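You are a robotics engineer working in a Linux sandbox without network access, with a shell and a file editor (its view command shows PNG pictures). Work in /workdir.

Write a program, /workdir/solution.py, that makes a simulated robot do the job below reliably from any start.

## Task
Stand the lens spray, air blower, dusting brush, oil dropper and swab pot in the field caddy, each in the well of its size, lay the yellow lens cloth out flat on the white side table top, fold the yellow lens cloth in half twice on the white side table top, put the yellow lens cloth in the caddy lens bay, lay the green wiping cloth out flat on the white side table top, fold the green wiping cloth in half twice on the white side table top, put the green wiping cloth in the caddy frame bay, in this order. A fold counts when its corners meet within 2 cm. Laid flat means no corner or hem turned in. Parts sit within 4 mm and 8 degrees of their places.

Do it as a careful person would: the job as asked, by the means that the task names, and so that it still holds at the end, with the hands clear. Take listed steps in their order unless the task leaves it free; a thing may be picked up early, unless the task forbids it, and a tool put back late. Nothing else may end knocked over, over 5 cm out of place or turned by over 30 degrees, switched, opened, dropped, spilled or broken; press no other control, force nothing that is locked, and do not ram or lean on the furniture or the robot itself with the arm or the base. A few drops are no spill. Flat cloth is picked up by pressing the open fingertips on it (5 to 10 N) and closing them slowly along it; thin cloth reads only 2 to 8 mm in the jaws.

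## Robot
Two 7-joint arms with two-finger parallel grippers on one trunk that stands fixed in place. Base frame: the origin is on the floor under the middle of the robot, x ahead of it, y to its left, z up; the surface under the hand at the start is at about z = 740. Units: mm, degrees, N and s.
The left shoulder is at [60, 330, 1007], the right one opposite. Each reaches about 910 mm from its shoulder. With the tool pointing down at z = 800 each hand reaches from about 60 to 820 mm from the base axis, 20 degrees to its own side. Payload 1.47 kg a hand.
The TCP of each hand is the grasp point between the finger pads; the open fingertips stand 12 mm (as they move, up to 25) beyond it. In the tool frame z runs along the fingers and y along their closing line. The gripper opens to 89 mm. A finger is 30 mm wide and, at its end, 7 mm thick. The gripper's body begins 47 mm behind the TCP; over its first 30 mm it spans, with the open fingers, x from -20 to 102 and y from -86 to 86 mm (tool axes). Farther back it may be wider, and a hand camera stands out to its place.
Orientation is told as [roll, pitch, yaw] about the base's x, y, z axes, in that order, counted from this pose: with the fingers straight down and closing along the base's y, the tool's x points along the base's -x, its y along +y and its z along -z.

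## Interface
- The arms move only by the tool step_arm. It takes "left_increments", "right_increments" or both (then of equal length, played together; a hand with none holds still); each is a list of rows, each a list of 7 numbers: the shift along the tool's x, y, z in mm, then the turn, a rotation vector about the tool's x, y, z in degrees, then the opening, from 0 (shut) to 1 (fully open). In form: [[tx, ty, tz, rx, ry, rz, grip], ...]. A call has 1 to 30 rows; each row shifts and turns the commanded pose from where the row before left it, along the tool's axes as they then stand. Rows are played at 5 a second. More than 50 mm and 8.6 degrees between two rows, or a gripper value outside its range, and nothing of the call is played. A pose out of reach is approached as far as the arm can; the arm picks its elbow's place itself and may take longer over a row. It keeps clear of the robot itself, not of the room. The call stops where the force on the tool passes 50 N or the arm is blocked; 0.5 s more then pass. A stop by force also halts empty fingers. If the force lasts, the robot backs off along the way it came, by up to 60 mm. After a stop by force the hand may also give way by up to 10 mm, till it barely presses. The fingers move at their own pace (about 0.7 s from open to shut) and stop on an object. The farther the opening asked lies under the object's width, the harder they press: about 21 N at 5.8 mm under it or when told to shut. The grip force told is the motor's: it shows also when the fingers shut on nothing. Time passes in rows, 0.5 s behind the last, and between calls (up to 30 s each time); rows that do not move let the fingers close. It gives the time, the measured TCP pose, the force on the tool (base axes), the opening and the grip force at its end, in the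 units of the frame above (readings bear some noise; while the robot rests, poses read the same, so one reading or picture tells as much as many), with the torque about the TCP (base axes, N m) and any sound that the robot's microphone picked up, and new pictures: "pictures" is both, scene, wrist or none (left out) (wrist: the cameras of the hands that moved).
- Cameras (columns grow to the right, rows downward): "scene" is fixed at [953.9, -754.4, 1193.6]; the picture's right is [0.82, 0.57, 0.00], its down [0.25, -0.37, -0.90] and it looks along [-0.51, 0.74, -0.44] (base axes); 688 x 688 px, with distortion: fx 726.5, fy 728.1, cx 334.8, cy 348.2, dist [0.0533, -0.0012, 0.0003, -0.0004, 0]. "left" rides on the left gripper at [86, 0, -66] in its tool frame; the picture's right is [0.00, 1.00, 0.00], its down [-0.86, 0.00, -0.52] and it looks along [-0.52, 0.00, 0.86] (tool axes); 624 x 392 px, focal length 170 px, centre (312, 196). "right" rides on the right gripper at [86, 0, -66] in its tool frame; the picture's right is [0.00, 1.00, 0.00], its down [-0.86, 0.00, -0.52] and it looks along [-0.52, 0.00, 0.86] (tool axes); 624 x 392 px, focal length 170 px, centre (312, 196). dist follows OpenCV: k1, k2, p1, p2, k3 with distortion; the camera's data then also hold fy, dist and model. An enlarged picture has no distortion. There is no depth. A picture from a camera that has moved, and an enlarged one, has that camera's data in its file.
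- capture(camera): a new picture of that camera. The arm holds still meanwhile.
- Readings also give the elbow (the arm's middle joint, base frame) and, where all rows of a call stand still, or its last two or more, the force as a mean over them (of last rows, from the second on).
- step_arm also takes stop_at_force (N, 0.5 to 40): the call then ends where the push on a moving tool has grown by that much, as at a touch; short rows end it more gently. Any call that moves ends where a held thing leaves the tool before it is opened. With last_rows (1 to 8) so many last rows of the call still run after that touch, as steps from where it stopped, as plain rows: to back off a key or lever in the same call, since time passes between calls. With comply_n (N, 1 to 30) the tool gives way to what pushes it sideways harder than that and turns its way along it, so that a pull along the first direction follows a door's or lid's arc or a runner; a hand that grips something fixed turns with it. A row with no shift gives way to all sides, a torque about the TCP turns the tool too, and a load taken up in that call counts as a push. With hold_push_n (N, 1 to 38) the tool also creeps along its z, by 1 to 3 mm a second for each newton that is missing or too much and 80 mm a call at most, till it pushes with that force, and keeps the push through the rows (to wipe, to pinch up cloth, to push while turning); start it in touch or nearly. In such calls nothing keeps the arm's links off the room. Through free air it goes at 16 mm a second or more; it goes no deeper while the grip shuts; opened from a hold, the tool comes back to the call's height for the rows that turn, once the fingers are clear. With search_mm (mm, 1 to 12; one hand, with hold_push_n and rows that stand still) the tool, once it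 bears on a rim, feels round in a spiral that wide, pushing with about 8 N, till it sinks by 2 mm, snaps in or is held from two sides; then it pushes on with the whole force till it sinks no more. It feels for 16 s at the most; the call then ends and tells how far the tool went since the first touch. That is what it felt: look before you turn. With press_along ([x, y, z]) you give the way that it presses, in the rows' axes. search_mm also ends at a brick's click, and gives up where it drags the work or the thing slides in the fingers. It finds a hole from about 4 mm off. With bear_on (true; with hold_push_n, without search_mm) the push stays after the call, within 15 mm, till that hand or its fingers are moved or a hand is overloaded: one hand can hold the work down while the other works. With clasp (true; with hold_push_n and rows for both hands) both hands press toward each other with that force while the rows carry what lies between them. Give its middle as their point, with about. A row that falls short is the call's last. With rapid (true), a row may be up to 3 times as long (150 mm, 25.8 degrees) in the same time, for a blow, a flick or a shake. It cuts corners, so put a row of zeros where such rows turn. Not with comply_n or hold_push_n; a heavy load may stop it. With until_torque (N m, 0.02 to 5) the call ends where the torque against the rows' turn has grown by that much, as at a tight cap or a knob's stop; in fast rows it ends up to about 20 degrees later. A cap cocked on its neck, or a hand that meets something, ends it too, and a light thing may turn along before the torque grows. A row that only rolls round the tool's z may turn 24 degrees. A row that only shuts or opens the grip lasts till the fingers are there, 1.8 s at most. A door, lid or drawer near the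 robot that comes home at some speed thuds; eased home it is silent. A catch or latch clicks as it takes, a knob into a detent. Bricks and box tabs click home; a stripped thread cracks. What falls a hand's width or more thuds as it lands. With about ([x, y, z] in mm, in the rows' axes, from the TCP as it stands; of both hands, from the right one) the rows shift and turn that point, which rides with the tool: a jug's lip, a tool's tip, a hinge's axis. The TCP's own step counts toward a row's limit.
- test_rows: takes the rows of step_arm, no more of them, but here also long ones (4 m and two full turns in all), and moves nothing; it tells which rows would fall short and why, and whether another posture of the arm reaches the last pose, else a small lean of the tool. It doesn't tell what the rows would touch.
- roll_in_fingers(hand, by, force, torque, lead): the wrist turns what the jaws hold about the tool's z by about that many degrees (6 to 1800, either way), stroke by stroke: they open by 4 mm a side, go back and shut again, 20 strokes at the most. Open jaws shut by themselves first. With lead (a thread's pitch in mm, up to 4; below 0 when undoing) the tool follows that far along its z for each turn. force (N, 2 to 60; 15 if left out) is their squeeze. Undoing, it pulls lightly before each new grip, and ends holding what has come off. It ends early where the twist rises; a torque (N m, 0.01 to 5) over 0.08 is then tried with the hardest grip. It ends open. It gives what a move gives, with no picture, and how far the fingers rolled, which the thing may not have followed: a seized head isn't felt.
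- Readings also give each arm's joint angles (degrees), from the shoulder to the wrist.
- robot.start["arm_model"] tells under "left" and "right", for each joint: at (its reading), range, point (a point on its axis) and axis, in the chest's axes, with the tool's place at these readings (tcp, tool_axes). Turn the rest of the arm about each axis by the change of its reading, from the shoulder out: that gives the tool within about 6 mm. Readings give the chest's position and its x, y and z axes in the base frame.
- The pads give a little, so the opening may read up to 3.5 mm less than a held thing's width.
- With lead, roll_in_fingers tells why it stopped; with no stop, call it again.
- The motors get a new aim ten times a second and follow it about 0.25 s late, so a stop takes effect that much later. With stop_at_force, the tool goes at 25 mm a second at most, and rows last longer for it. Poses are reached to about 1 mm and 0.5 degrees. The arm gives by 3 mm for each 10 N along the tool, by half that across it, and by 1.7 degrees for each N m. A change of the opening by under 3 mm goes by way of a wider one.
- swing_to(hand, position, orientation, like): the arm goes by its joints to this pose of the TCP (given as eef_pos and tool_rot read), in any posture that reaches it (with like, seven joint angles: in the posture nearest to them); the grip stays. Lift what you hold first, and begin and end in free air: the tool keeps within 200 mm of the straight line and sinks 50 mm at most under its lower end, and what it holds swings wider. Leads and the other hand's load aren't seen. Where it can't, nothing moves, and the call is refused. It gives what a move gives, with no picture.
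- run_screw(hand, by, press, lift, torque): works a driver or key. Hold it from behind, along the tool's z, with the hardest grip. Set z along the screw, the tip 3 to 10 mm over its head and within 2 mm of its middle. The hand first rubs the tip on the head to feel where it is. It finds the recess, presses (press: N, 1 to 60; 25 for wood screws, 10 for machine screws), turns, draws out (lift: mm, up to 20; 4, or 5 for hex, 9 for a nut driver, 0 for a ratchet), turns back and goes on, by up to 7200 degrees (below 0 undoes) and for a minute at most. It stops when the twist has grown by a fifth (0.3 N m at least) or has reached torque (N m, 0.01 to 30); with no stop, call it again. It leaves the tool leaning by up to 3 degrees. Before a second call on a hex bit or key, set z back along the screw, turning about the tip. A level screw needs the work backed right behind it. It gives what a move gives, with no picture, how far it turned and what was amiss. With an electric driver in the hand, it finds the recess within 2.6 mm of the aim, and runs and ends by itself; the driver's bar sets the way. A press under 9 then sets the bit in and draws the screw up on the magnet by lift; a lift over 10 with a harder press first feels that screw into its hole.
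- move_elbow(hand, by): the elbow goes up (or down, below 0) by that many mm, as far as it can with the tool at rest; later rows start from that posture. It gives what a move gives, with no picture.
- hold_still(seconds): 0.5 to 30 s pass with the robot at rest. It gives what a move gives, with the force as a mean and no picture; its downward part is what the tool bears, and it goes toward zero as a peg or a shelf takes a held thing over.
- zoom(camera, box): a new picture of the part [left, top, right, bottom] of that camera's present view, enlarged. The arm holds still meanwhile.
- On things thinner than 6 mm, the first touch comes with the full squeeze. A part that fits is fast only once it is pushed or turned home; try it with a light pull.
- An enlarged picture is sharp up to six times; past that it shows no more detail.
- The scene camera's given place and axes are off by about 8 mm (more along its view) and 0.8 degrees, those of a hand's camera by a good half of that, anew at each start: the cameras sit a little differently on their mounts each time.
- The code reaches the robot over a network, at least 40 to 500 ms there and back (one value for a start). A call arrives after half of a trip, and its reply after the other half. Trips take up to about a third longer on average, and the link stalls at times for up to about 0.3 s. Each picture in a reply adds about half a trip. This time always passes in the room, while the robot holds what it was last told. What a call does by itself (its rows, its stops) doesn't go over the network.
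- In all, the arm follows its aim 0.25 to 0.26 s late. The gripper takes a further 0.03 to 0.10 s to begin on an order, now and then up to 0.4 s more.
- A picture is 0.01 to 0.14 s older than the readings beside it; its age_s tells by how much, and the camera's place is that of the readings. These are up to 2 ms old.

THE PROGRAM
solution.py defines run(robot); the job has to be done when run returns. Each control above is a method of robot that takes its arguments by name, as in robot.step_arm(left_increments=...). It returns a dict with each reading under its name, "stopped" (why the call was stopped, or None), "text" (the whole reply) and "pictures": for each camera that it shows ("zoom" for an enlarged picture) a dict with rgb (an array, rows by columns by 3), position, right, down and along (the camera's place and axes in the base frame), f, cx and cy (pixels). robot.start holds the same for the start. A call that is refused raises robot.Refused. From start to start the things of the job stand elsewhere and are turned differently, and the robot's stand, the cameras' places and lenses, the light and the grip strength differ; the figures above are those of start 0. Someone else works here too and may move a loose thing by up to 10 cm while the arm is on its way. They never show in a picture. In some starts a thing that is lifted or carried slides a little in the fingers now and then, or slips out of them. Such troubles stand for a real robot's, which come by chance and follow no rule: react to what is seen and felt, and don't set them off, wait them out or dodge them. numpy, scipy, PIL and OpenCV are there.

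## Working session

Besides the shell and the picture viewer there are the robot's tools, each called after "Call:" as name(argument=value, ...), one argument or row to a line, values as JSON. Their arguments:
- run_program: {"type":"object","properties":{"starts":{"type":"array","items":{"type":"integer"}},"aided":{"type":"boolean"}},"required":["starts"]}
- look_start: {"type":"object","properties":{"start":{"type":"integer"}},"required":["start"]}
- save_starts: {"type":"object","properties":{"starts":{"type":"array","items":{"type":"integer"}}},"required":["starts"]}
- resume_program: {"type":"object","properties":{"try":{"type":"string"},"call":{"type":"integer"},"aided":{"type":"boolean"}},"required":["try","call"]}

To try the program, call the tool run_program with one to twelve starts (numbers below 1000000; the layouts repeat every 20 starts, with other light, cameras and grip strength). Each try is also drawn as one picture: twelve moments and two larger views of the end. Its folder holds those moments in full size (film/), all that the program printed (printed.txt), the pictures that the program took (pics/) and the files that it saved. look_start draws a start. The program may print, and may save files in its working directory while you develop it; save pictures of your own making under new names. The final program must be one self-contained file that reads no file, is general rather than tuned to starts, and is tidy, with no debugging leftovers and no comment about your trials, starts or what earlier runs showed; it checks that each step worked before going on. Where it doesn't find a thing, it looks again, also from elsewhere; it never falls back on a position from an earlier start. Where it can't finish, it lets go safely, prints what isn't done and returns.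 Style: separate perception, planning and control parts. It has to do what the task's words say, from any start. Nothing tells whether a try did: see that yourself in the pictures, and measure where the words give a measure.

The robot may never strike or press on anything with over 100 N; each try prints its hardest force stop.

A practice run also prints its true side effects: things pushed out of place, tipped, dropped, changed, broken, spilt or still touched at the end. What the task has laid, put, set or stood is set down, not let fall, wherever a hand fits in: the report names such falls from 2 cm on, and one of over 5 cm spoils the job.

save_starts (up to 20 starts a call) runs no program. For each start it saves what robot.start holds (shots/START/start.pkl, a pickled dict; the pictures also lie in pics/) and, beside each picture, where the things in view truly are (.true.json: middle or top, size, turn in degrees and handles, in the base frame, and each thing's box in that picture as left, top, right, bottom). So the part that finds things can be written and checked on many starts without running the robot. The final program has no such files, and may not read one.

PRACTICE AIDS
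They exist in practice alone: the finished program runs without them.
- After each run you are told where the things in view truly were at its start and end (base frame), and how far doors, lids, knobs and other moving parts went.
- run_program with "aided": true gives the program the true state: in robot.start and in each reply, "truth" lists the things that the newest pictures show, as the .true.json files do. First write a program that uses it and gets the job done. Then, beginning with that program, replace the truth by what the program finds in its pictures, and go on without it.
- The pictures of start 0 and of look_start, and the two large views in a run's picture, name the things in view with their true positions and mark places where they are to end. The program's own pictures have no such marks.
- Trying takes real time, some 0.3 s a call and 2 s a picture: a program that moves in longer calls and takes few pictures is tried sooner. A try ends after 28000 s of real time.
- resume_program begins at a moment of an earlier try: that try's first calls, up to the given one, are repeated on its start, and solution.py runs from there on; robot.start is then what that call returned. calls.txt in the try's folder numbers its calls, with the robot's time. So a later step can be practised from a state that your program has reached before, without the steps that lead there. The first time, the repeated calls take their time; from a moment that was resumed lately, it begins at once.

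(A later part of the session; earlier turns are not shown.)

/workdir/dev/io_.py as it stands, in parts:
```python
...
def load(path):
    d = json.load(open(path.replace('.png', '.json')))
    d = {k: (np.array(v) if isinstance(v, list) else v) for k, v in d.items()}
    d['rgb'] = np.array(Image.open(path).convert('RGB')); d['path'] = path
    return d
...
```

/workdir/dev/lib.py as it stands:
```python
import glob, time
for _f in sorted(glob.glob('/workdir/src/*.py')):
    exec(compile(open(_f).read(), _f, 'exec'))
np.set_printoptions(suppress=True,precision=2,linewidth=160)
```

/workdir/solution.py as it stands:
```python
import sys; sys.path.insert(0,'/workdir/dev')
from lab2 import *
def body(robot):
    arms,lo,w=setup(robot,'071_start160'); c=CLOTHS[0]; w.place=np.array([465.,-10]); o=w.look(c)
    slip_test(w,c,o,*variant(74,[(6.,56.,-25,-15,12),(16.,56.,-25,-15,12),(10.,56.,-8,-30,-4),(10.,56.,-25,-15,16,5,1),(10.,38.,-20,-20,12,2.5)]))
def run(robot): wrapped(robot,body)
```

```bash
cd /workdir; cat src/e_plan.py; cat dev/lab2.py; cat dev/whole.py
```

```text
# ======================================================================================
# Planning: reach, clearance and the tools' ways
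# ======================================================================================

HOLD_TILTS, HOVER_Z = (30.0, 20.0), 935.0

# An obstacle that stands on the table: a rectangle, grown by a radius, up to a height.
Block = namedtuple("Block", "frame half radius top")

# How a hand holds a tool: its pose, the width between the jaws, and their gap when they are open.
Hold = namedtuple("Hold", "hand pose width gap")


class Scene:
    """What is believed of the table, the caddy, the tools and the cloths that lie about."""

    def __init__(self):
        self.table = self.caddy = None
        self.loose, self.seated, self.heaps = {}, set(), {}

    def seat(self, tool):
        """The tool's stance in its well."""
        return standing(self.caddy.to_base(tool.well), TABLE_Z + CADDY_FLOOR)

    def stance(self, tool):
        return self.seat(tool) if tool in self.seated else self.loose.get(tool)

    def blocks(self, *without):
        """All that a hand has to keep clear of. Beyond the table's sides are a bench and a wall."""
        def block(frame, middle, half, radius, top):
            return Block(Frame(frame.to_base(middle), frame.angle), np.array(half), radius, top)

        beside = TABLE_SIZE[1] / 2 + 500
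        blocks = [block(self.table, (0, -beside), (900, 500), 0, TABLE_Z + 50),
                  block(self.table, (0, -beside - 50), (900, 500), 0, TABLE_Z + 90),
                  block(self.table, (0, beside - 12), (900, 500), 0, TABLE_Z + 2000)]
        half, top = CADDY_SIZE / 2 - 1.5, TABLE_Z + CADDY_WALL
        blocks += [block(self.caddy, (0, y), (half[0], 0), 1.5, top) for y in (-half[1], half[1])]
        blocks += [block(self.caddy, (x, 0), (0, half[1]), 1.5, top)
                   for x in (half[0], -half[0], *(c.bay[0] + BAY_SIZE[0] / 2 + 1.5 for c in CLOTHS))]
        for tool in TOOLS:
            blocks.append(block(self.caddy, tool.well, (0, 0), tool.well_radius + 3,
                                TABLE_Z + CADDY_RIM))
            stance = self.stance(tool)
            if tool not in without and stance is not None:
                for height in np.linspace(tool_height(tool), 5, 10):
                    middle, radius = stance.foot + height * stance.axis, tool_radius(tool, height)
                    blocks.append(Block(Frame(middle[:2], 0), np.zeros(2), radius,
                                        middle[2] + radius * length(stance.axis[:2])))
        return blocks


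def free_spots(scene, *without):
    """Spots on the table, and how far each one is from the caddy and whatever else is about."""
    spots = table_grid(scene.table, TABLE_Z)[12:-12:6, 12:-12:6].reshape(-1, 3)
    blocks = [Block(scene.caddy, CADDY_SIZE / 2, 0, 0), *scene.blocks(*without), *scene.heaps.values()]
    return spots, np.min([level_gap(block, spots) for block in blocks], axis=0)


def reach_margin(hand, pose):
    """How much farther (mm) the arm could stretch in this pose; below 0 it falls short."""
    fingers = tool_axes(*pose[1:])[:, 2]
    wrist = pose.pos - 247.0 * fingers - SHOULDER[hand]
    along = wrist @ fingers
    stretch = np.hypot(along, length(wrist - along * fingers) - 76.0)
    twist = 155.0 - abs(pose.heading - bearing(wrist))
    least = 195.0 if hand == "left" else 160.0
    return float(min(640.0 - stretch, stretch - least, 4 * twist, length(wrist[:2]) - 170.0))


def arm_line(hand, pose):
    """The elbow, the wrist, the top of the hand and the TCP, with the elbow at its usual lean."""
    fingers, lean = tool_axes(*pose[1:])[:, 2], toward(35.0 if hand == "left" else 0.0)
    wrist = top = pose.pos - 247.0 * fingers
    for _ in range(3):
        way, span = unit(wrist - SHOULDER[hand]), min(length(wrist - SHOULDER[hand]), 645.0)
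        along, right = (span ** 2 + 298.0 ** 2 - 351.0 ** 2) / (2 * span), unit(np.cross(way, UP))
        elbow = (SHOULDER[hand] + along * way
                 + np.sqrt(298.0 ** 2 - along ** 2) * (lean @ [np.cross(right, way), right]))
        wrist = top + 76.0 * unit(np.cross(fingers, np.cross(elbow - top, fingers)))
    return np.array([elbow, wrist, top, pose.pos])


def arms_apart(poses):
    """Whether the two arms keep clear of each other. The elbows' places are less sure than the hands'."""
    left, right = (np.column_stack([arm_line(hand, poses[hand]), radii])
                   for hand, radii in (("left", (110, 62, 58, 63)), ("right", (80, 62, 58, 63))))
    left, right = (np.linspace(line[:-1], line[1:], 12).reshape(-1, 4) for line in (left, right))
    return bool((length(left[:, None, :3] - right[:, :3]) > left[:, None, 3] + right[:, 3]).all())


def easy_heading(hand, xy, heading, period=360.0):
    """The lap of this heading that twists the wrist least."""
    ahead = bearing(np.asarray(xy)[:2] - SHOULDER[hand][:2])
    return ahead + (heading - ahead + period / 2) % period - period / 2


class ArmModel:
    """An arm's joints. Its lean is the angle by which the elbow is swung from straight up to the right."""

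    def __init__(self, start, hand):
        self.joints, self.chest = start["arm_model"][hand], np.array(start["chest position"], float)

    def links(self, angles):
        """A point on each joint's axis, the axes, the TCP and the tool's axes."""
        joints, points, axes = self.joints, np.zeros((7, 3)), np.zeros((7, 3))
        turn, shift = np.eye(3), self.chest
        for i, change in enumerate(np.radians(np.subtract(angles, joints["at"]))):
            points[i], axes[i] = turn @ joints["point"][i] + shift, turn @ joints["axis"][i]
            step = cv2.Rodrigues(change * axes[i])[0]
            turn, shift = step @ turn, step @ (shift - points[i]) + points[i]
        return points, axes, turn @ joints["tcp"] + shift, turn @ np.transpose(joints["tool_axes"])

    def lean(self, angles):
        points = self.links(angles)[0]
        right, elbow = unit(np.cross(points[4] - points[0], UP)), points[3] - points[0]
        return bearing([elbow @ np.cross(right, unit(points[4] - points[0])), elbow @ right])

    def step_to(self, angles, pos, axes):
        """The least change of the joints toward a pose, and the change that leaves the hand at rest."""
        points, spins, tcp, tool = self.links(angles)
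        slopes = np.hstack([np.cross(spins, tcp - points) / 1000, spins]).T
        miss = np.r_[(pos - tcp) / 1000, Rotation.from_matrix(axes @ tool.T).as_rotvec()]
        step = slopes.T @ np.linalg.solve(slopes @ slopes.T + 1e-5 * np.eye(6), miss)
        return np.degrees(step), np.linalg.svd(slopes)[2][-1]

    def leans_along(self, angles, poses):
        """The lean now and at each pose, for an arm that moves its joints as little as it can."""
        leans = [self.lean(angles)]
        for pose in poses:
            for share in (0.5, 1.0):
                angles = angles + share * self.step_to(angles, pose.pos, tool_axes(*pose[1:]))[0]
            leans.append(self.lean(angles))
        return np.array(leans)

    def with_lean(self, angles, goal):
        """The joint angles that leave the hand where it is and bring the lean nearest to the goal."""
        low, high = np.transpose(self.joints["range"])
        hand = self.links(angles)[2:]
        for _ in range(200):
            step, idle = self.step_to(angles, *hand)
            moved = min((angles + step + way * idle for way in (-2, 2)),
                        key=lambda trial: abs(self.lean(trial) - goal))
            if abs(self.lean(angles) - goal) < 1.5 or ((moved < low + 2) | (moved > high - 2)).any():
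                break
            angles = moved
        return angles


@functools.lru_cache(maxsize=None)
def gripper_skin(gap):
    """Points on the gripper's surface, in tool axes."""
    points = []
    for low, high in gripper_boxes(gap):
        steps = [np.linspace(a, b, int((b - a) / 10) + 2) for a, b in zip(low, high)]
        grid = np.stack(np.meshgrid(*steps), axis=-1).reshape(-1, 3)
        points.append(grid[((grid == low) | (grid == high)).any(axis=1)])
    return np.vstack(points)


def tool_skin(tool, stance):
    """Points on a tool's surface."""
    across = np.linalg.svd(stance.axis[None])[2][1:]
    return np.vstack([stance.foot + height * stance.axis
                      + circle(tool_radius(tool, height), 8.0)[0] @ across
                      for height in np.linspace(0, tool_height(tool), 8)])


def placed(points, pose):
    """Points that ride with a hand, in the base frame."""
    return points @ tool_axes(*pose[1:]).T + pose.pos


def in_hand(points, pose):
    return (points - pose.pos) @ tool_axes(*pose[1:])


def level_gap(block, points):
    return length(np.maximum(abs(block.frame.to_local(points)) - block.half, 0)) - block.radius


def clearance(pose, gap, blocks, least=0.0):
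    """How far the gripper stays from the blocks when it comes down to this pose, if over the least."""
    points = placed(gripper_skin(round(gap)), pose)
    nearest = 40.0
    for block in blocks:
        low = points[points[:, 2] < block.top + nearest]
        if len(low) and level_gap(block, pose.pos) < 330:
            nearest = min(nearest, np.hypot(np.maximum(level_gap(block, low), 0),
                                            np.maximum(low[:, 2] - block.top, 0)).min())
            if nearest <= least:
                break
    return float(nearest)


def low_route(start, end, load, blocks):
    """Poses from above start to above end, as low as keeps the hand and its load (in tool axes) clear."""
    skin = np.vstack([load, gripper_skin(round(np.ptp(load[:, 1])))[::2]])
    count = int(max(length((end.pos - start.pos)[:2]) / 20, abs(end.heading - start.heading) / 6,
                    abs(end.tilt - start.tilt) / 6)) + 2
    route = [Pose(*(a + share * (b - a) for a, b in zip(start, end)))
             for share in np.linspace(0, 1, count)]
    heights = []
    for pose in route:
        points = placed(skin, pose)
        lift = max(TABLE_Z + 8 - points[:, 2].min(), 8.0)
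        for block in blocks:
            if block.top < TABLE_Z + 200 and level_gap(block, pose.pos) < 330:
                lift = max(lift, (block.top - points[level_gap(block, points) < 16, 2]).max(initial=0))
        heights.append(pose.pos[2] + lift + 14)
    heights = ndimage.maximum_filter1d(heights, 3, mode="nearest")
    heights = np.minimum(np.maximum.accumulate(heights), np.maximum.accumulate(heights[::-1])[::-1])
    return [raised(pose, z) for pose, z in zip(route, heights)]


def holding_pose(tool, foot, heading, tilt):
    """The pose in which a hand holds an upright tool with its foot there."""
    height, behind = tool.hold
    return pose_at(foot[:2] - behind * toward(heading), foot[2] + height, heading, tilt)


def roomiest(hand, choices, blocks, least=1.0):
    """Of pairs (Hold, bonus), the Hold within reach that is best for room and bonus, or None."""
    best = (-np.inf, None)
    for hold, bonus in sorted(choices, key=lambda choice: -choice[1]):
        reach = min(reach_margin(hand, hold.pose), reach_margin(hand, raised(hold.pose, HOVER_Z)))
        bonus += min(reach, 40.0) / 10
        if reach > 5 and bonus + 14.0 > best[0]:
            room = clearance(hold.pose, hold.gap, blocks, least)
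            if room > least and bonus + min(room, 14.0) > best[0]:
                best = bonus + min(room, 14.0), hold
    return best[1]


def plan_hold(hand, tool, foot, spare, blocks, tilts=HOLD_TILTS):
    """How to take or leave an upright tool there, with the jaws open by so much more, or None."""
    ahead = bearing(foot - SHOULDER[hand])
    return roomiest(hand, [(Hold(hand, holding_pose(tool, foot, ahead + turn, tilt), tool.width,
                                 tool.width + spare), tilt / 2 - abs(turn) / 30)
                           for tilt in tilts for turn in np.arange(-130.0, 131.0, 5.0)], blocks)


def tilt_that_turns(pose, axis, rise):
    """The tilt at which an axis that rides with the hand rises by this angle on its camera side."""
    return pose.tilt + wrap(rise - bearing([axis[:2] @ toward(pose.heading), axis[2]]))


def holding_places(tool):
    """The heights along a tool at which the pads find an even stretch, and its width there."""
    for height in tool.balance + np.array([0, 8, -8, 16, -16, -28, 30, 47]):
        radii = tool_radius(tool, height + np.arange(-15, 16))
        if (radii > max(0.8 * radii.max(), 4.0)).sum() >= 8:
            yield height, 2 * radii.max()


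def plan_fallen_hold(hand, tool, stance, blocks):
    """How to take a tool across its axis, if possible so that it can be stood up, or None."""
    steep = abs(stance.axis[2]) > 0.9
    turns = np.arange(0, 360, 20.0) if steep else np.add.outer([0, 180], [0, -10, 10]).ravel()
    choices = []
    for (height, width), turn, tilt in itertools.product(holding_places(tool), turns,
                                                         (-20, 0, 20, 40, 58)):
        middle = stance.foot + height * stance.axis
        heading = easy_heading(hand, middle, bearing(stance.axis) + turn)
        for depth, spare in itertools.product((8, 15, 20, 23.7), (18, 7)):
            pose = Pose(middle - depth * tool_axes(heading, tilt)[:, 2], heading, tilt)
            lowest = placed(gripper_skin(round(width)), pose)[:, 2].min()
            if TABLE_Z + 1.5 < lowest < middle[2] - 4 and depth < fingertip(width) - 0.5:
                rights = height >= tool.balance and stands_up(tilt_that_turns(pose, stance.axis, 90))
                choices.append((Hold(hand, pose, width, width + spare),
                                14.0 * rights + spare / 2 - abs(height - tool.balance) / 6 - depth / 4
                                - abs(tilt) / 15 - abs(wrap(2 * turn)) * length(stance.axis[:2]) / 4))
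    return roomiest(hand, choices, blocks, 0.5)


def stands_up(tilt):
    return -36 <= tilt <= 72


def plan_setting_down(hold, tool, stance, scene):
    """How to leave a tool held like this on the free table, handy for the right arm: upright if it
    can be, else lying so that it can be stood up next. None if there is no place."""
    skin = in_hand(tool_skin(tool, stance), hold.pose)
    blocks = scene.blocks(tool) + list(scene.heaps.values())
    spots, free = free_spots(scene, tool)
    for rise in (90, 0, 180):
        tilt = tilt_that_turns(hold.pose, stance.axis, rise)
        hanging = placed(skin, pose_at((0, 0), 0, 0, tilt))
        z = TABLE_Z - hanging[:, 2].min()
        lowest = placed(gripper_skin(round(hold.width)), pose_at((0, 0), z, 0, tilt))[:, 2].min()
        if not stands_up(tilt) or lowest < TABLE_Z - 4 * (rise != 90):
            continue
        choices = []
        for (spot, room), turn in itertools.product(zip(spots, free), (45, 0, 90, -45, -90)):
            ahead, away = bearing(spot - SHOULDER["right"]), length((spot - SHOULDER["right"])[:2])
            heading = easy_heading(hold.hand, spot, ahead + turn + 180 * (rise == 180))
            pose = pose_at(spot[:2] - turned(heading) @ hanging.mean(axis=0)[:2], z, heading, tilt)
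            next_pose = pose_at(spot, HOVER_Z, *((ahead, 15) if rise == 90 else (ahead + turn, -20)))
            if (room > (50 if rise == 90 else 65) and away > 380 + 2 * max(tilt, 0)
                    and reach_margin("right", next_pose) > 25):
                choices.append((hold._replace(pose=pose, gap=hold.width + 16), min(room, 110) / 5
                                - length(spot - hold.pose.pos) / 40 - abs(turn - 45) / 10))
        end = roomiest(hold.hand, choices, blocks, 8.0)
        if end is not None:
            return end
    return None


def plan_shifting(tool, scene, without=()):
    """How either hand can take a tool and where it leaves it, as two Holds, or None."""
    stance, blocks = scene.stance(tool), scene.blocks(tool, *without)
    for hand in reversed(HANDS):
        hold = (stance.axis[2] > 0.99 and plan_hold(hand, tool, stance.foot, 10, blocks, (30, 15, 0))
                or plan_fallen_hold(hand, tool, stance, blocks))
        end = hold and plan_setting_down(hold, tool, stance, scene)
        if end:
            return hold, end
    return None


def plan_rolling(tool, scene):
    """The hand and pose that set shut fingers on a fallen tool, and the way to roll it, or None."""
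    stance, blocks = scene.stance(tool), scene.blocks(tool)
    skin = tool_skin(tool, stance)
    top = stance.foot + tool.balance * stance.axis + tool.width / 2 * UP
    for way in sorted((bearing(stance.axis) + 90, bearing(stance.axis) - 90), key=lambda way: -min(
            level_gap(block, skin + at_height(15 * toward(way), 0)).clip(max=15).mean()
            for block in blocks)):
        for hand in reversed(HANDS):
            pose = pose_at(top[:2] - 10 * toward(way), top[2] + fingertip(0),
                           easy_heading(hand, top, way, 180))
            if roomiest(hand, [(Hold(hand, pose, 0, 0), 0)], blocks):
                return hand, pose, toward(way)
    return None


def box_round(stance, tool, margin):
    """Points that frame a tool with a margin."""
    ends = [stance.foot, stance.foot + tool_height(tool) * stance.axis]
    reach = tool.width / 2 + margin
    return [end + (dx, dy, 0) for end in ends for dx in (-reach, reach) for dy in (-reach, reach)]


def viewing_pose(point, height, heading, tilt=30.0):
    """The pose that puts a hand's camera this high, straight over a point."""
    return Pose(at_height(point, TABLE_Z + height) - tool_axes(heading, tilt) @ CAMERA_PLACE,
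                heading, tilt)
from exp import *
def cur():
    return [c for c in CLOTHS if harness.SPY.T.get(c.name,{}).get('lies_open',0)>.4][0]
def tilted(xy,heading,tilt,gap):
    """pinch whose lowest fingertip corner bears at xy"""
    t=np.radians(tilt); tip=fingertip(gap); ahead=tip*np.sin(t)-np.sign(t)*13*np.cos(t); down=tip*np.cos(t)+13*abs(np.sin(t))
    return Pinch(pose_at(xy-ahead*toward(heading),TABLE_Z+down+7,heading,tilt),gap,np.zeros(2))
def ends(o):
    m=o.edge_middles(); F=m[m[:,0].argmax()]; N=m[m[:,0].argmin()]; u=unit(F-N)
    rim=o.rim[abs((o.rim-N)@turned(90)@u)<25]; d=(rim-N)@u; N=N+u*np.median(d[d<60]); F=F+u*(np.median(d[d>60])-length(F-m[m[:,0].argmin()]))
    return F,N,u
def pinch_only(w,hand,pin,push,hover=860,peekat=None):
    arms=w.arms
    arms.go(hand,arms.lifted(hand,900),raised(shifted_by(pin.pose,60*toward(pin.pose.heading)*(hand=='left')),900),gap=pin.gap)
    arms.go(hand,raised(pin.pose,815),rest=2)
    if peekat is not None: peek(arms,hand,peekat,80)
    arms.go(hand,raised(pin.pose,pin.pose.pos[2]+12),pin.pose,rest=1,step=20)
    note('at',arms.position(hand)-pin.pose.pos,arms.force(hand))
    arms.set_gaps([hand],pin.gap,3,hold_push_n=push)
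    if peekat is not None: peek(arms,hand,peekat,60)
    gaps=[*np.linspace(pin.gap,8,int(pin.gap/5)+1)[1:],0.,0.,0.,0.]
    arms.play({hand:[(shifted_by(arms.pose[hand],pin.anchor*(pin.gap-max(g,2))/2),g) for g in gaps]},hold_push_n=push)
    note('pinched',hand,arms.opening(hand),arms.position(hand))
def lay_y(w,c,way=-1,peeks=True,st=((250,905),(250,890),(150,862),(40,785),(0,772)),endy=-75):
    arms=w.arms; P=w.held(HANDS); mid=np.mean([p.pos[:2] for p in P.values()],axis=0); end=np.array([mid[0]-20,lane_place(w.scene)[1]+endy])
    K=lambda xy,z:{h:pose_at(p.pos[:2]+xy-mid,z,*p[1:]) for h,p in P.items()}
    w.move(K(mid,850),K(mid,905),step=30,rest=2); look_t(arms,c,'hang','left')
    if peeks: scene_peek(arms.robot,np.r_[mid,840],130)
    w.move(K(end-(0,way*st[0][0]),st[0][1]),step=30,rest=2)
    w.move(*(K(end-(0,way*b),z) for b,z in st[1:]),step=30)
    w.release(HANDS,20.); w.place=end-(0,way*60)
def e3(w,c,o,lift=45,gapF=50.,gapN=70.,tF=-15,tN=-25,pushN=4,peeks=True,**k):
    arms=w.arms; F,N,u=ends(o); h=bearing(u); note('ends',F,N)
    w.lookout.free_hand('right'); pinch_only(w,'right',tilted(F-10*u,h,tF,gapF),8.)
    arms.go('right',raised(arms.pose['right'],arms.pose['right'].pos[2]+lift),step=15,rest=1)
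    pinch_only(w,'left',tilted(N+16*u,h-180,tN,gapN),pushN,peekat=N+20*u if peeks else None)
    lay_y(w,c,peeks=peeks,**k); o=w.look(c); note('RESULT %.0f/%.0f'%(spread(c),spread(c,3))); return o
def single_edge(w,c,o,t0=-30,rel=57,early=70,gap=62.,inset=11,peeks=False,end=260):
    arms=w.arms; F,N,u=ends(o); h=bearing(u); note('ends',F,N)
    w.lookout.free_hand('right'); pinch_only(w,'right',tilted(F-inset*u,h,t0,gap),8.); p=arms.pose['right']; P=F-inset*u
    lift=[pose_at(P-b*u,z,h,t0+t*early/70) for b,z,t in ((0,783,12),(8,813,32),(30,853,55),(55,893,70),(65,960,70))]
    run=[pose_at(pl,max(z,774),90,t0+rel) for pl,z in edge_run(w.scene,185,end)]
    w.move(*({'right':q} for q in lift+[pose_at(lane_place(w.scene,60,400),975,30,t0+rel),run[0]]),rest=3); look_t(arms,c,'hang')
    if peeks:
        for q in run[1:]: w.move({'right':q},step=32); scene_peek(arms.robot,np.r_[run[1].pos[:2]+(60,0),800],170)
    else: w.move(*({'right':q} for q in run[1:]),step=32)
    w.release(['right'],18.); w.place=run[-1].pos[:2]+(-75,10); o=w.look(c); note('RESULT %.0f/%.0f'%(spread(c),spread(c,3))); return o
def clamp_carry(w,c,o,depth,gap,tilt,push):
    arms=w.arms; tip,inward=o.corner_toward(toward(135))
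    if not w.pinch({'right':pinch_at(tip+depth*inward,bearing(inward),gap,tilt=tilt)},push=push): return
    look_t(arms,c,'pinched'); p=arms.pose['right']; lift,run=plan_bay_run(w.scene,c,p._replace(tilt=0.))
    back=lambda q:shifted_by(q,-max(depth-12,0)*toward(w.scene.caddy.angle-47))
    run=[back(q) for q in run]
    w.move(*({'right':q} for q in lift),rest=3); look_t(arms,c,'hang')
    w.move(*({'right':q} for q in run),step=32); w.release(['right'],18.); look_t(arms,c,'unpatted')
    w.pat(shifted_by(run[-1],8*toward(run[-1].heading))); w.place=w.scene.caddy.to_base(c.bay); return w.look(c)
def try_pinch(w,c,xy,heading,tilt,gap,push,hand='right',lift=25,rate=5,roll=0.,undo=True):
    arms=w.arms; pin=pinch_at(xy,heading,gap,tilt=tilt); p=pin.pose._replace(roll=roll)
    arms.go(hand,raised(arms.pose[hand],max(arms.pose[hand].pos[2],815)),raised(p,815),raised(p,p.pos[2]+12),p,gap=gap,rest=1)
    arms.set_gaps([hand],gap,3,hold_push_n=push)
    arms.play({hand:[(arms.pose[hand],g) for g in [*np.linspace(gap,8,int(gap/rate)+1)[1:],0,0,0,0]]},hold_push_n=push)
    g=arms.opening(hand); q=arms.pose[hand]
    if lift:
        arms.go(hand,raised(q,q.pos[2]+lift),step=15,rest=1); peek(arms,hand,np.r_[xy+8*toward(heading),755],30); g2=arms.opening(hand)
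    note('TRY',tilt,gap,push,'gap',g,g2 if lift else '')
    if undo:
        arms.go(hand,raised(q,q.pos[2]+2),step=15); arms.set_gaps([hand],0.,1,hold_push_n=4.)
        arms.play({hand:[(arms.pose[hand],g) for g in np.linspace(5,gap+6,12)]},hold_push_n=4.)
        arms.go(hand,raised(arms.pose[hand],815))
def slip_test(w,c,o,push,gap,tl,tr,inset,rate=5,seq=0):
    arms=w.arms; fold,hems=o.middle_line(90.); a=unit(hems-fold); C0=tc(c)
    P={'left':pinch_at(hems-inset*a,bearing(a),gap,tilt=tl),'right':pinch_at(fold+10*a,bearing(-a),gap,tilt=tr)}
    w.press_on(P,push); G=[*np.linspace(gap,8,int(gap/rate)+1)[1:],0,0,0,0]
    if seq:
        arms.play({'right':[(arms.pose['right'],g) for g in G]},hold_push_n=push)
        if seq>1: arms.go('right',raised(arms.pose['right'],arms.pose['right'].pos[2]+seq))
        arms.set_gaps(['left'],gap,3,hold_push_n=push); arms.play({'left':[(arms.pose['left'],g) for g in G]},hold_push_n=push)
    else: arms.play({h:[(arms.pose[h],g) for g in G] for h in HANDS},hold_push_n=push)
    arms.look('left'); note('MOVED',(push,gap,tl,tr,inset,rate,seq),[arms.opening(h) for h in HANDS],np.round(tc(c)-C0)[:,:2].astype(int))
import sys; sys.path.insert(0,'/workdir/dev')
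from harness import *
def body(robot):
    lib.FOLDING_TRIES=2; lib.LAYING_TRIES=10
    lib.run(robot)
def run(robot): wrapped(robot,body)
```

```bash
cd /workdir; cat dev/harness.py dev/exp.py | head -150; ls; ls runs | tail -20; cat /tmp/el.py
```

```text
import lib, pickle, traceback, os
from lib import *
class Spy:
    def __init__(s,robot):
        s.r=robot; s.start=robot.start; s.Refused=robot.Refused; s.T={}; s.log=[]; s.n=0; s.t=0; s.t0=time.time(); s.note(robot.start,'start',{})
    def note(s,rep,name,k):
        for t in rep.get('truth',[]): s.T[t['name']]=t
        s.t=rep.get('t',s.t)
        pics={c:{a:b for a,b in p.items() if a!='rgb'} for c,p in rep.get('pictures',{}).items()}
        s.log.append(dict(n=s.n,name=name,args={a:b for a,b in k.items() if 'incre' not in a},rep={a:b for a,b in rep.items() if a not in('pictures','arm_model')},pics=pics))
        if rep.get('stopped') and 'as was asked' not in rep['stopped']: print(f'  [{s.n}] STOP:',rep['stopped'][:160])
        for l in rep['text'].split('\n'):
            if name!='start' and not l.startswith(('left_','right_','chest','t:')) and 'joints allow' not in l and 'stopped in' not in l and 'times; it has' not in l and 'mean' not in l and 'so far' not in l and l.strip(): print(f'  [{s.n}] >',l[:200])
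        return rep
    def __getattr__(s,n):
        def f(**k):
            rep=getattr(s.r,n)(**k); s.n+=1
            return s.note(rep,n,k)
        return f
SPY=None
def fmt(a):
    if isinstance(a,(float,np.floating)): return '%.2f'%a
    if isinstance(a,np.ndarray): return str(np.round(a,1).tolist()).replace(' ','')
    if isinstance(a,dict): return ' '.join(f'{k}:{fmt(v)}' for k,v in a.items())
    if isinstance(a,(tuple,list)): return '('+' '.join(fmt(v) for v in a)+')'
    return str(a)
def note(*a): print(f'[{SPY.n} t{SPY.t:.0f} r{time.time()-SPY.t0:.0f}]',*map(fmt,a))
def truth(thing,n=2): return np.array(SPY.T.get(thing.name,{}).get('centre',[np.nan]*3)[:n])
def truth_tilt(thing): return SPY.T.get(thing.name,{}).get('tilt')
def corners(cloth): return np.array(SPY.T.get(cloth.name,{}).get('own_corners',[[np.nan]*3]*4))
def true_state(cloth):
    t=SPY.T.get(cloth.name)
    return '' if t is None else f"open {t['lies_open']} top {t['top_z']} "+str([[int(v) for v in c] for c in t['own_corners']]).replace(' ','')
def spreads(cloth):
    C=corners(cloth)
    if np.isnan(C).any(): return ''
    D=length(C[:,None]-C); X=length((C[:,None]-C)[...,:2]); t=SPY.T[cloth.name]['lies_open']
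    if D.max()<90: return 'SP %.0f/%.0f'%(X.max(),D.max())
    return 'PAIRS %.0f'%np.sort(D,1)[:,1].max() if t<.6 and np.sort(D,1)[:,1].max()<60 else ''
def hang_state(arms):
    if not SPY.T: return ''
    arms.look('right'); c=max(CLOTHS,key=lambda c:corners(c)[:,2].max()); m=(arms.position('left')+arms.position('right'))/2
    return str([[int(v) for v in q] for q in corners(c)-m]).replace(' ','')
def true_now(arms,c):
    if not SPY.T: return ''
    arms.look('right'); return spreads(c)
lib.true_now=true_now; lib.hang_state=hang_state
lib.spreads=spreads
lib.note,lib.truth,lib.truth_tilt,lib.corners,lib.true_state=note,truth,truth_tilt,corners,true_state
def wrapped(robot,body,quiet=True):
    global SPY
    SPY=Spy(robot); made=[]
    if 'arm_model' not in robot.start: robot.start['arm_model']=pickle.load(open('/workdir/shots/0/start.pkl','rb'))['arm_model']
    robot.start.setdefault('chest position',[0,0,1007.2]); init=Arms.__init__
    def hook(s,r): init(s,r); made.append(s)
    Arms.__init__=hook
    try: body(SPY)
    except Exception: traceback.print_exc(file=__import__('sys').stdout)
    pickle.dump(dict(log=SPY.log,mounts=made[0].mounts if made else None),open('log.pkl','wb'))
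    note('END'); print(' '*600)
    if quiet: print(' '*2100)
from rs import *
import glob
def variant(base,V):
    n=max(int(d.split('/')[-1][:3]) for d in glob.glob('/workdir/runs/[0-9]*'))
    return V[min(n-base,len(V)-1)]
def look_t(arms,c,label,hand='right'):
    arms.look(hand); note(label,'sp %.0f/%.0f'%(spread(c),spread(c,3)),true_state(c))
def iron(w,o,hand='right',push=8):
    arms=w.arms; b=o.box[np.argsort(o.box[:,0])][2:]; b=b[np.argsort(b[:,1])]; u=unit(b[1]-b[0]); inw=turned(90)@u
    for s in np.linspace(22,length(b[1]-b[0])-22,6):
        p=pose_at(b[0]+s*u+8*inw,PINCH_Z+20,bearing(u))
        arms.go(hand,raised(p,max(arms.pose[hand].pos[2],800)) if s>23 else raised(p,900),p,gap=0.)
        arms.go(hand,raised(p,762),stop_at_force=push); arms.go(hand,raised(p,800))
def quarter(w,c,o,gap=40.,inset=16,tilt=45,skew=0,push=8,log=True,slow=1.,early=0):
    arms=w.arms; m=o.edge_middles(); f=m[m[:,0].argmax()]; inw=unit(o.box.mean(0)-f)
    if not w.pinch({'right':Pinch(pose_at(f+inset*inw,PINCH_Z+(gap>50)*3,bearing(-inw)),gap,np.zeros(2))},push=push): return
    pose=arms.pose['right']; run=[p._replace(tilt=tilt,heading=90+skew,pos=p.pos+(0,0,0)) for p in plan_quarter_run(w.scene)]
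    if early: w.glide(*[pose_at(pose.pos[:2]+d*inw,768+h,pose.heading,min(t,early)) for d,h,t in ((0,15,12),(8,45,32),(30,85,55),(55,125,70),(65,172,70))],run[0],rest=1)
    else: w.glide(pose_at(pose.pos[:2]+10*inw,850,pose.heading,.3*tilt),pose_at(pose.pos[:2]+40*inw,940,.7*pose.heading+.3*(90+skew),.8*tilt),run[0],rest=1,step=44*slow)
    if log: look_t(arms,c,'hang')
    w.glide(*run[1:],step=35*slow)
    w.release(['right'],20.); w.place=run[-1].pos[:2]-(64,0); o=w.look(c); note('RESULT %.0f/%.0f'%(spread(c),spread(c,3))); return o
def leaned(pose,way,ang):
    """fingers trail behind a hand that moves along way"""
    R=Rotation.from_rotvec(np.radians(ang)*np.r_[toward(way+90),0]).as_matrix()@tool_axes(*pose[1:])
    h,d,r=Rotation.from_matrix(R).as_euler('ZYX',degrees=True)
    return Pose(pose.pos,pose.heading+wrap(h-pose.heading),-d,wrap(r-180))
def quarter2(w,c,o,gap=62.,inset=16,tilt=52,early=70,lean=0,st=((245,935),(220,905),(135,865),(30,788),(0,774)),head=90):
    arms=w.arms; m=o.edge_middles(); f=m[m[:,0].argmax()]; inw=unit(o.box.mean(0)-f)
    if not w.pinch({'right':Pinch(pose_at(f+inset*inw,PINCH_Z+2,bearing(-inw)),gap,np.zeros(2))},push=8): return
    pose=arms.pose['right']; end=plan_quarter_run(w.scene)[-1].pos[:2]+(-5,0)
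    run=[leaned(pose_at(end-(b,0),z+lean*.3*(z<780),head,tilt),0,lean*k) for (b,z),k in zip(st,(0,.2,.6,1,1))]
    w.glide(*[pose_at(pose.pos[:2]+d*inw,768+h,pose.heading,min(t,early)) for d,h,t in ((0,15,12),(8,45,32),(30,85,55),(55,125,70),(65,172,70))],run[0],rest=1)
    look_t(arms,c,'hang'); w.glide(*run[1:],step=35)
    w.release(['right'],20.); w.place=end-(64,0); o=w.look(c); note('RESULT %.0f/%.0f'%(spread(c),spread(c,3))); return o
def jog(w,c,o,depth=20,to=24,gap=80.):
    arms=w.arms; i=o.box[:,0].argmin(); u=unit(o.box[i-2]-o.box[i]); tip=tc(c)[:,:2].mean(0); P=tip+(depth-15)*u
    w.lookout.free_hand('right'); p=pose_at(P,800,bearing(u)); arms.go('right',raised(p,900),p,gap=gap); arms.go('right',raised(p,750),stop_at_force=2)
    z0=arms.position('right')[2]+fingertip(0)-fingertip(gap)-fingertip(0)+1.0
    arms.play({'right':[(raised(p,z0+fingertip(g)),g) for g in [*np.linspace(gap,to,8),to,to,*np.linspace(to,gap,4)]]})
    arms.go('right',raised(p,850)); o=w.look(c); note('JOG %.0f/%.0f'%(spread(c),spread(c,3))); return o
def flank(w,c,o,side=-1,inner=34,gap=50,roll=1.5,push=5,way=180):
    arms=w.arms; i=o.box[:,0].argmax(); j=max(((i+1)%4,(i-1)%4),key=lambda k:side*o.box[k][1]); e=(o.box[i]+o.box[j])/2; u=unit(o.box.mean(0)-e)
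    near=o.rim[abs((o.rim-e)@turned(90)@u)<15]; e=e+u*((near-e)@u).min()
    H=easy_heading('right',e,bearing(u)+90,180)
    if not sweep(w,'right',e,u,inner=inner,gap=gap,push=push,roll=roll,head=H): return
    look_t(arms,c,'pinched'); p=arms.pose['right']; B=w.scene.caddy.to_base(c.bay); H2=easy_heading('right',B,H+way-bearing(-u)); f=toward(way); end=B+40*f
    run=[pose_at(end-b*f,z,H2) for b,z in ((115,925),(112,880),(95,860),(20,795),(0,777))]
    w.glide(pose_at(p.pos[:2]+20*u,820,H),pose_at(p.pos[:2]+70*u,900,H),pose_at(p.pos[:2]+70*u,925,H+.2*(H2-H)),run[0],rest=1)
    look_t(arms,c,'hang'); scene_peek(arms.robot,arms.position('right')-(0,0,70),120); w.glide(*run[1:],step=30); w.release(['right'],20.); w.place=B; o=w.look(c); note('BAY %.0f/%.0f'%(spread(c),spread(c,3))); return o
def tipcarry(w,c,o,mode='diag',inner=30,gap=48,roll=3.,push=6,cover=20,tilt=0,way=-133,rel=20.):
    arms=w.arms; i=o.box[:,0].argmin(); u=unit(o.box[i-2]-o.box[i]); C=tc(c)[:,:2]; tip=C.mean(0)
    if mode=='diag': H=wrap(bearing(u)-90); ok=sweep(w,'right',tip,u,inner=inner,gap=gap,push=push,roll=roll,head=H)
    if mode=='side': H=bearing(u); ok=w.pinch({'right':Pinch(pose_at(tip+(cover-15)*u,PINCH_Z+4,H),70.,np.zeros(2))},push=4)
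    if not ok: return
    look_t(arms,c,'pinched'); p=arms.pose['right']; B=w.scene.caddy.to_base(c.bay); H2=easy_heading('right',B,H+way-bearing(-u)); f=toward(way); end=B+66*f
    run=[pose_at(end-b*f,z,H2,tilt) for b,z in ((170,970),(165,935),(135,895),(20,795),(0,776))]
    w.glide(pose_at(p.pos[:2]+30*u,830,H),pose_at(p.pos[:2]+110*u,945,H),pose_at(p.pos[:2]+110*u,970,H+.2*(H2-H)),run[0],rest=1)
    look_t(arms,c,'hang'); scene_peek(arms.robot,arms.position('right')-(0,0,90),130); w.glide(*run[1:],step=30); w.release(['right'],rel); w.place=B; o=w.look(c); note('BAY %.0f/%.0f'%(spread(c),spread(c,3))); return o
dev
pics
runs
shots
solution.py
src
start0
viz
070_start148
071_start152
071_start153
071_start154
071_start155
071_start156
071_start157
071_start158
071_start159
071_start160
071_start161
071_start168
071_start170
072_start160
073_start160
074_start160
075_start160
076_start160
077_start160
078_start160
import pickle,sys,glob,numpy as np
for d in sorted(glob.glob('/workdir/runs/048*')+glob.glob('/workdir/runs/051*')):
    L=[e for e in pickle.load(open(d+'/log.pkl','rb'))['log'] if 'left_elbow' in e['rep']]
    for a,b in zip(L,L[1:]):
        A,B=a['rep'],b['rep']
        if B['left_elbow'][1]>285 and B['left_elbow'][1]-A['left_elbow'][1]>25 and b['n']>6:
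            f=lambda r:(np.round(r['left_eef_pos']).astype(int).tolist(),int((r['left_tool_rot'][2])%360-180),np.round(r['left_joint angles']).astype(int).tolist(),np.round(r['left_elbow']).astype(int).tolist())
            print(d[-12:],b['n'],b['name'],*f(A),'->',*f(B),'leant' in B['text'], np.round(B['right_eef_pos']).astype(int).tolist())
```

```bash
cd /workdir; python3 - <<'E'
import pickle
L=pickle.load(open('runs/071_start157/log.pkl','rb'))['log']
for e in L[::-1]:
    t=[x for x in e['rep'].get('truth',[]) if 'cloth' in x['name']]
    if t: print(t); break
E
ls runs/071_start157; cat runs/071_start157/*.txt | tail -5 | cut -c1-300; cat dev/rs.py; cat dev/build.py; cat dev/lib.py; cat dev/sum.py
```

```text
[{'name': 'yellow lens cloth', 'centre': [398.0, -186.0, 750.0], 'corners': [[467.0, -231.0, 749.0], [464.0, -138.0, 747.0], [335.0, -122.0, 744.0], [345.0, -247.0, 747.0]], 'top_z': 773.0, 'own_corners': [[467.0, -231.0, 749.0], [444.0, -248.0, 750.0], [460.0, -222.0, 751.0], [461.0, -232.0, 749.0]], 'lies_open': 0.23}, {'name': 'green wiping cloth', 'centre': [568.0, -171.0, 754.0], 'corners': [[639.0, -145.0, 745.0], [528.0, -90.0, 747.0], [499.0, -207.0, 754.0], [598.0, -249.0, 759.0]], 'top_z': 772.0, 'own_corners': [[598.0, -249.0, 759.0], [609.0, -232.0, 745.0], [584.0, -251.0, 748.0], [590.0, -249.0, 754.0]], 'lies_open': 0.22}]
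calls.txt
film
film.png
log.pkl
pics
printed.txt
solution.py
Done: lay flat, fold and stow the green wiping cloth
[367 t853 r1815]   untwist [27.4,-50.7,-16.4,154.2,-18.8,61.5,22.0]
[368 t854 r1816] END
                                                                                                                                                                                                                                                                                                            
                                                                                                                                                                                                                                                                                                            
from harness import *
import harness, glob
def setup(robot,run):
    L=pickle.load(open(glob.glob(f'/workdir/runs/{run}*')[0]+'/log.pkl','rb'))
    arms=Arms(robot); arms.mounts.update(L['mounts']); lo=Lookout(arms); sc=lo.scene
    T={t['name']:t for t in L['log'][0]['rep']['truth']}; tb=np.array(T['white side table top']['top'][:2])
    sc.table=Frame(tb,0); sc.caddy=Frame(tb+(-22,-275),0); sc.seated=set(TOOLS)
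    for h in HANDS: arms.gap[h]=arms.opening(h)
    return arms,lo,ClothWork(arms,lo)
def tc(cloth): return corners(cloth)
def spread(cloth,dim=2):
    C=tc(cloth)[:,:dim]; return max(length(a-b) for a in C for b in C)
def peek(arms,hand,p,r=90):
    p=np.array(p,float); p=np.r_[p,760][:3]
    return arms.look(hand,[p+(a,b,c) for a in(-r,r) for b in(-r,r) for c in(-r/2,r/2)])
def scene_peek(robot,p,r=120):
    pic=robot.start['pictures'].get('scene') or pickle.load(open('/workdir/shots/0/start.pkl','rb'))['pictures']['scene']
    d=np.array(p,float)-pic['position']; z=d@pic['along']; u=pic['cx']+pic['f']*(d@pic['right'])/z; v=pic['cy']+pic['f']*(d@pic['down'])/z; k=pic['f']*r/z
    robot.zoom(camera='scene',box=[int(max(u-k,0)),int(max(v-k,0)),int(min(u+k,687)),int(min(v+k,687))])
def bull(w,hand,tip,inward,inner=26,gap=44,push=6,both=False,head=None):
    """outer finger on the table beyond tip; inner finger on the cloth"""
    P=tip+inward*(inner-gap/2); H=easy_heading(hand,P,bearing(inward)+90,180) if head is None else head
    return w.pinch({hand:Pinch(pose_at(P,PINCH_Z,H),gap,np.zeros(2) if both else inward)},push=push)
def sweep(w,hand,edge,inward,inner=26,gap=44,push=6,roll=0.,tilt=0.,head=None,anchor=1.):
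    """outer finger beyond the edge, lower by roll"""
    H=easy_heading(hand,edge,bearing(inward)+90,180) if head is None else head
    sgn=np.sign(toward(H-90)@-inward)   # +y finger is the outer one
    P=edge+inward*(inner-gap/2)-inward*22*np.sin(np.radians(roll))-toward(H)*22*np.sin(np.radians(tilt))
    return w.pinch({hand:Pinch(pose_at(P,PINCH_Z,H,tilt,sgn*roll),gap,anchor*inward)},push=push)
import glob,re,sys,ast
parts=[''.join(l for l in open(f) if 'note(' not in l).strip('\n') for f in sorted(glob.glob('/workdir/src/*.py'))]
s='\n\n\n'.join(parts)+'\n'; s=re.sub(r'\n{4,}','\n\n\n',s); ast.parse(s)
open(sys.argv[1] if len(sys.argv)>1 else '/workdir/solution.py','w').write(s); print(s.count('\n'),'lines; longest',max(map(len,s.split('\n'))))
import glob, time
for _f in sorted(glob.glob('/workdir/src/*.py')):
    exec(compile(open(_f).read(), _f, 'exec'))
np.set_printoptions(suppress=True,precision=2,linewidth=160)
import sys,glob,re
for d in sorted(x for r in sys.argv[1:] for x in glob.glob(f'/workdir/runs/{r}*')):
    s=d.split('/')[-1]+' '; last=''
    for l in open(d+'/printed.txt'):
        n=re.match(r'\s*\[(\d+)',l); n=n[1] if n else ''
        if 'SEEN' in l:
            a=int(l.split()[5])/625; m=re.search(r'(SP \S+|PAIRS \S+)',l); s+='%s%.0f%s '%(l.split()[4][0] if l.split()[4]!=last else '',a,'('+m[1].split()[1]+')' if m else ''); last=l.split()[4]
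        elif ' single ' in l: s+='s'
        elif '  span ' in l: s+='A' if 'away' in l else 'H'
        elif 'not pinched' in l: s+='x'
        elif 'not reached' in l: s+='R'
        elif 'STEP' in l: w=l.split(); s+='<%s%s@%s> '%(w[4][0].upper() if w[4]!='halve' else 'F','+' if w[5]==w[6]=='True' else '-',n)
        elif 'STOP' in l and 'left the tool' not in l: s+='!STOP@%s '%n
        elif l.startswith(('Stopped','Traceback')): s+='\n    '+l.strip()
        elif l.startswith('Done: lay'): s+='DONE\n    '
        elif 'END' in l: s+=' '+l.strip()
    print(s)
```

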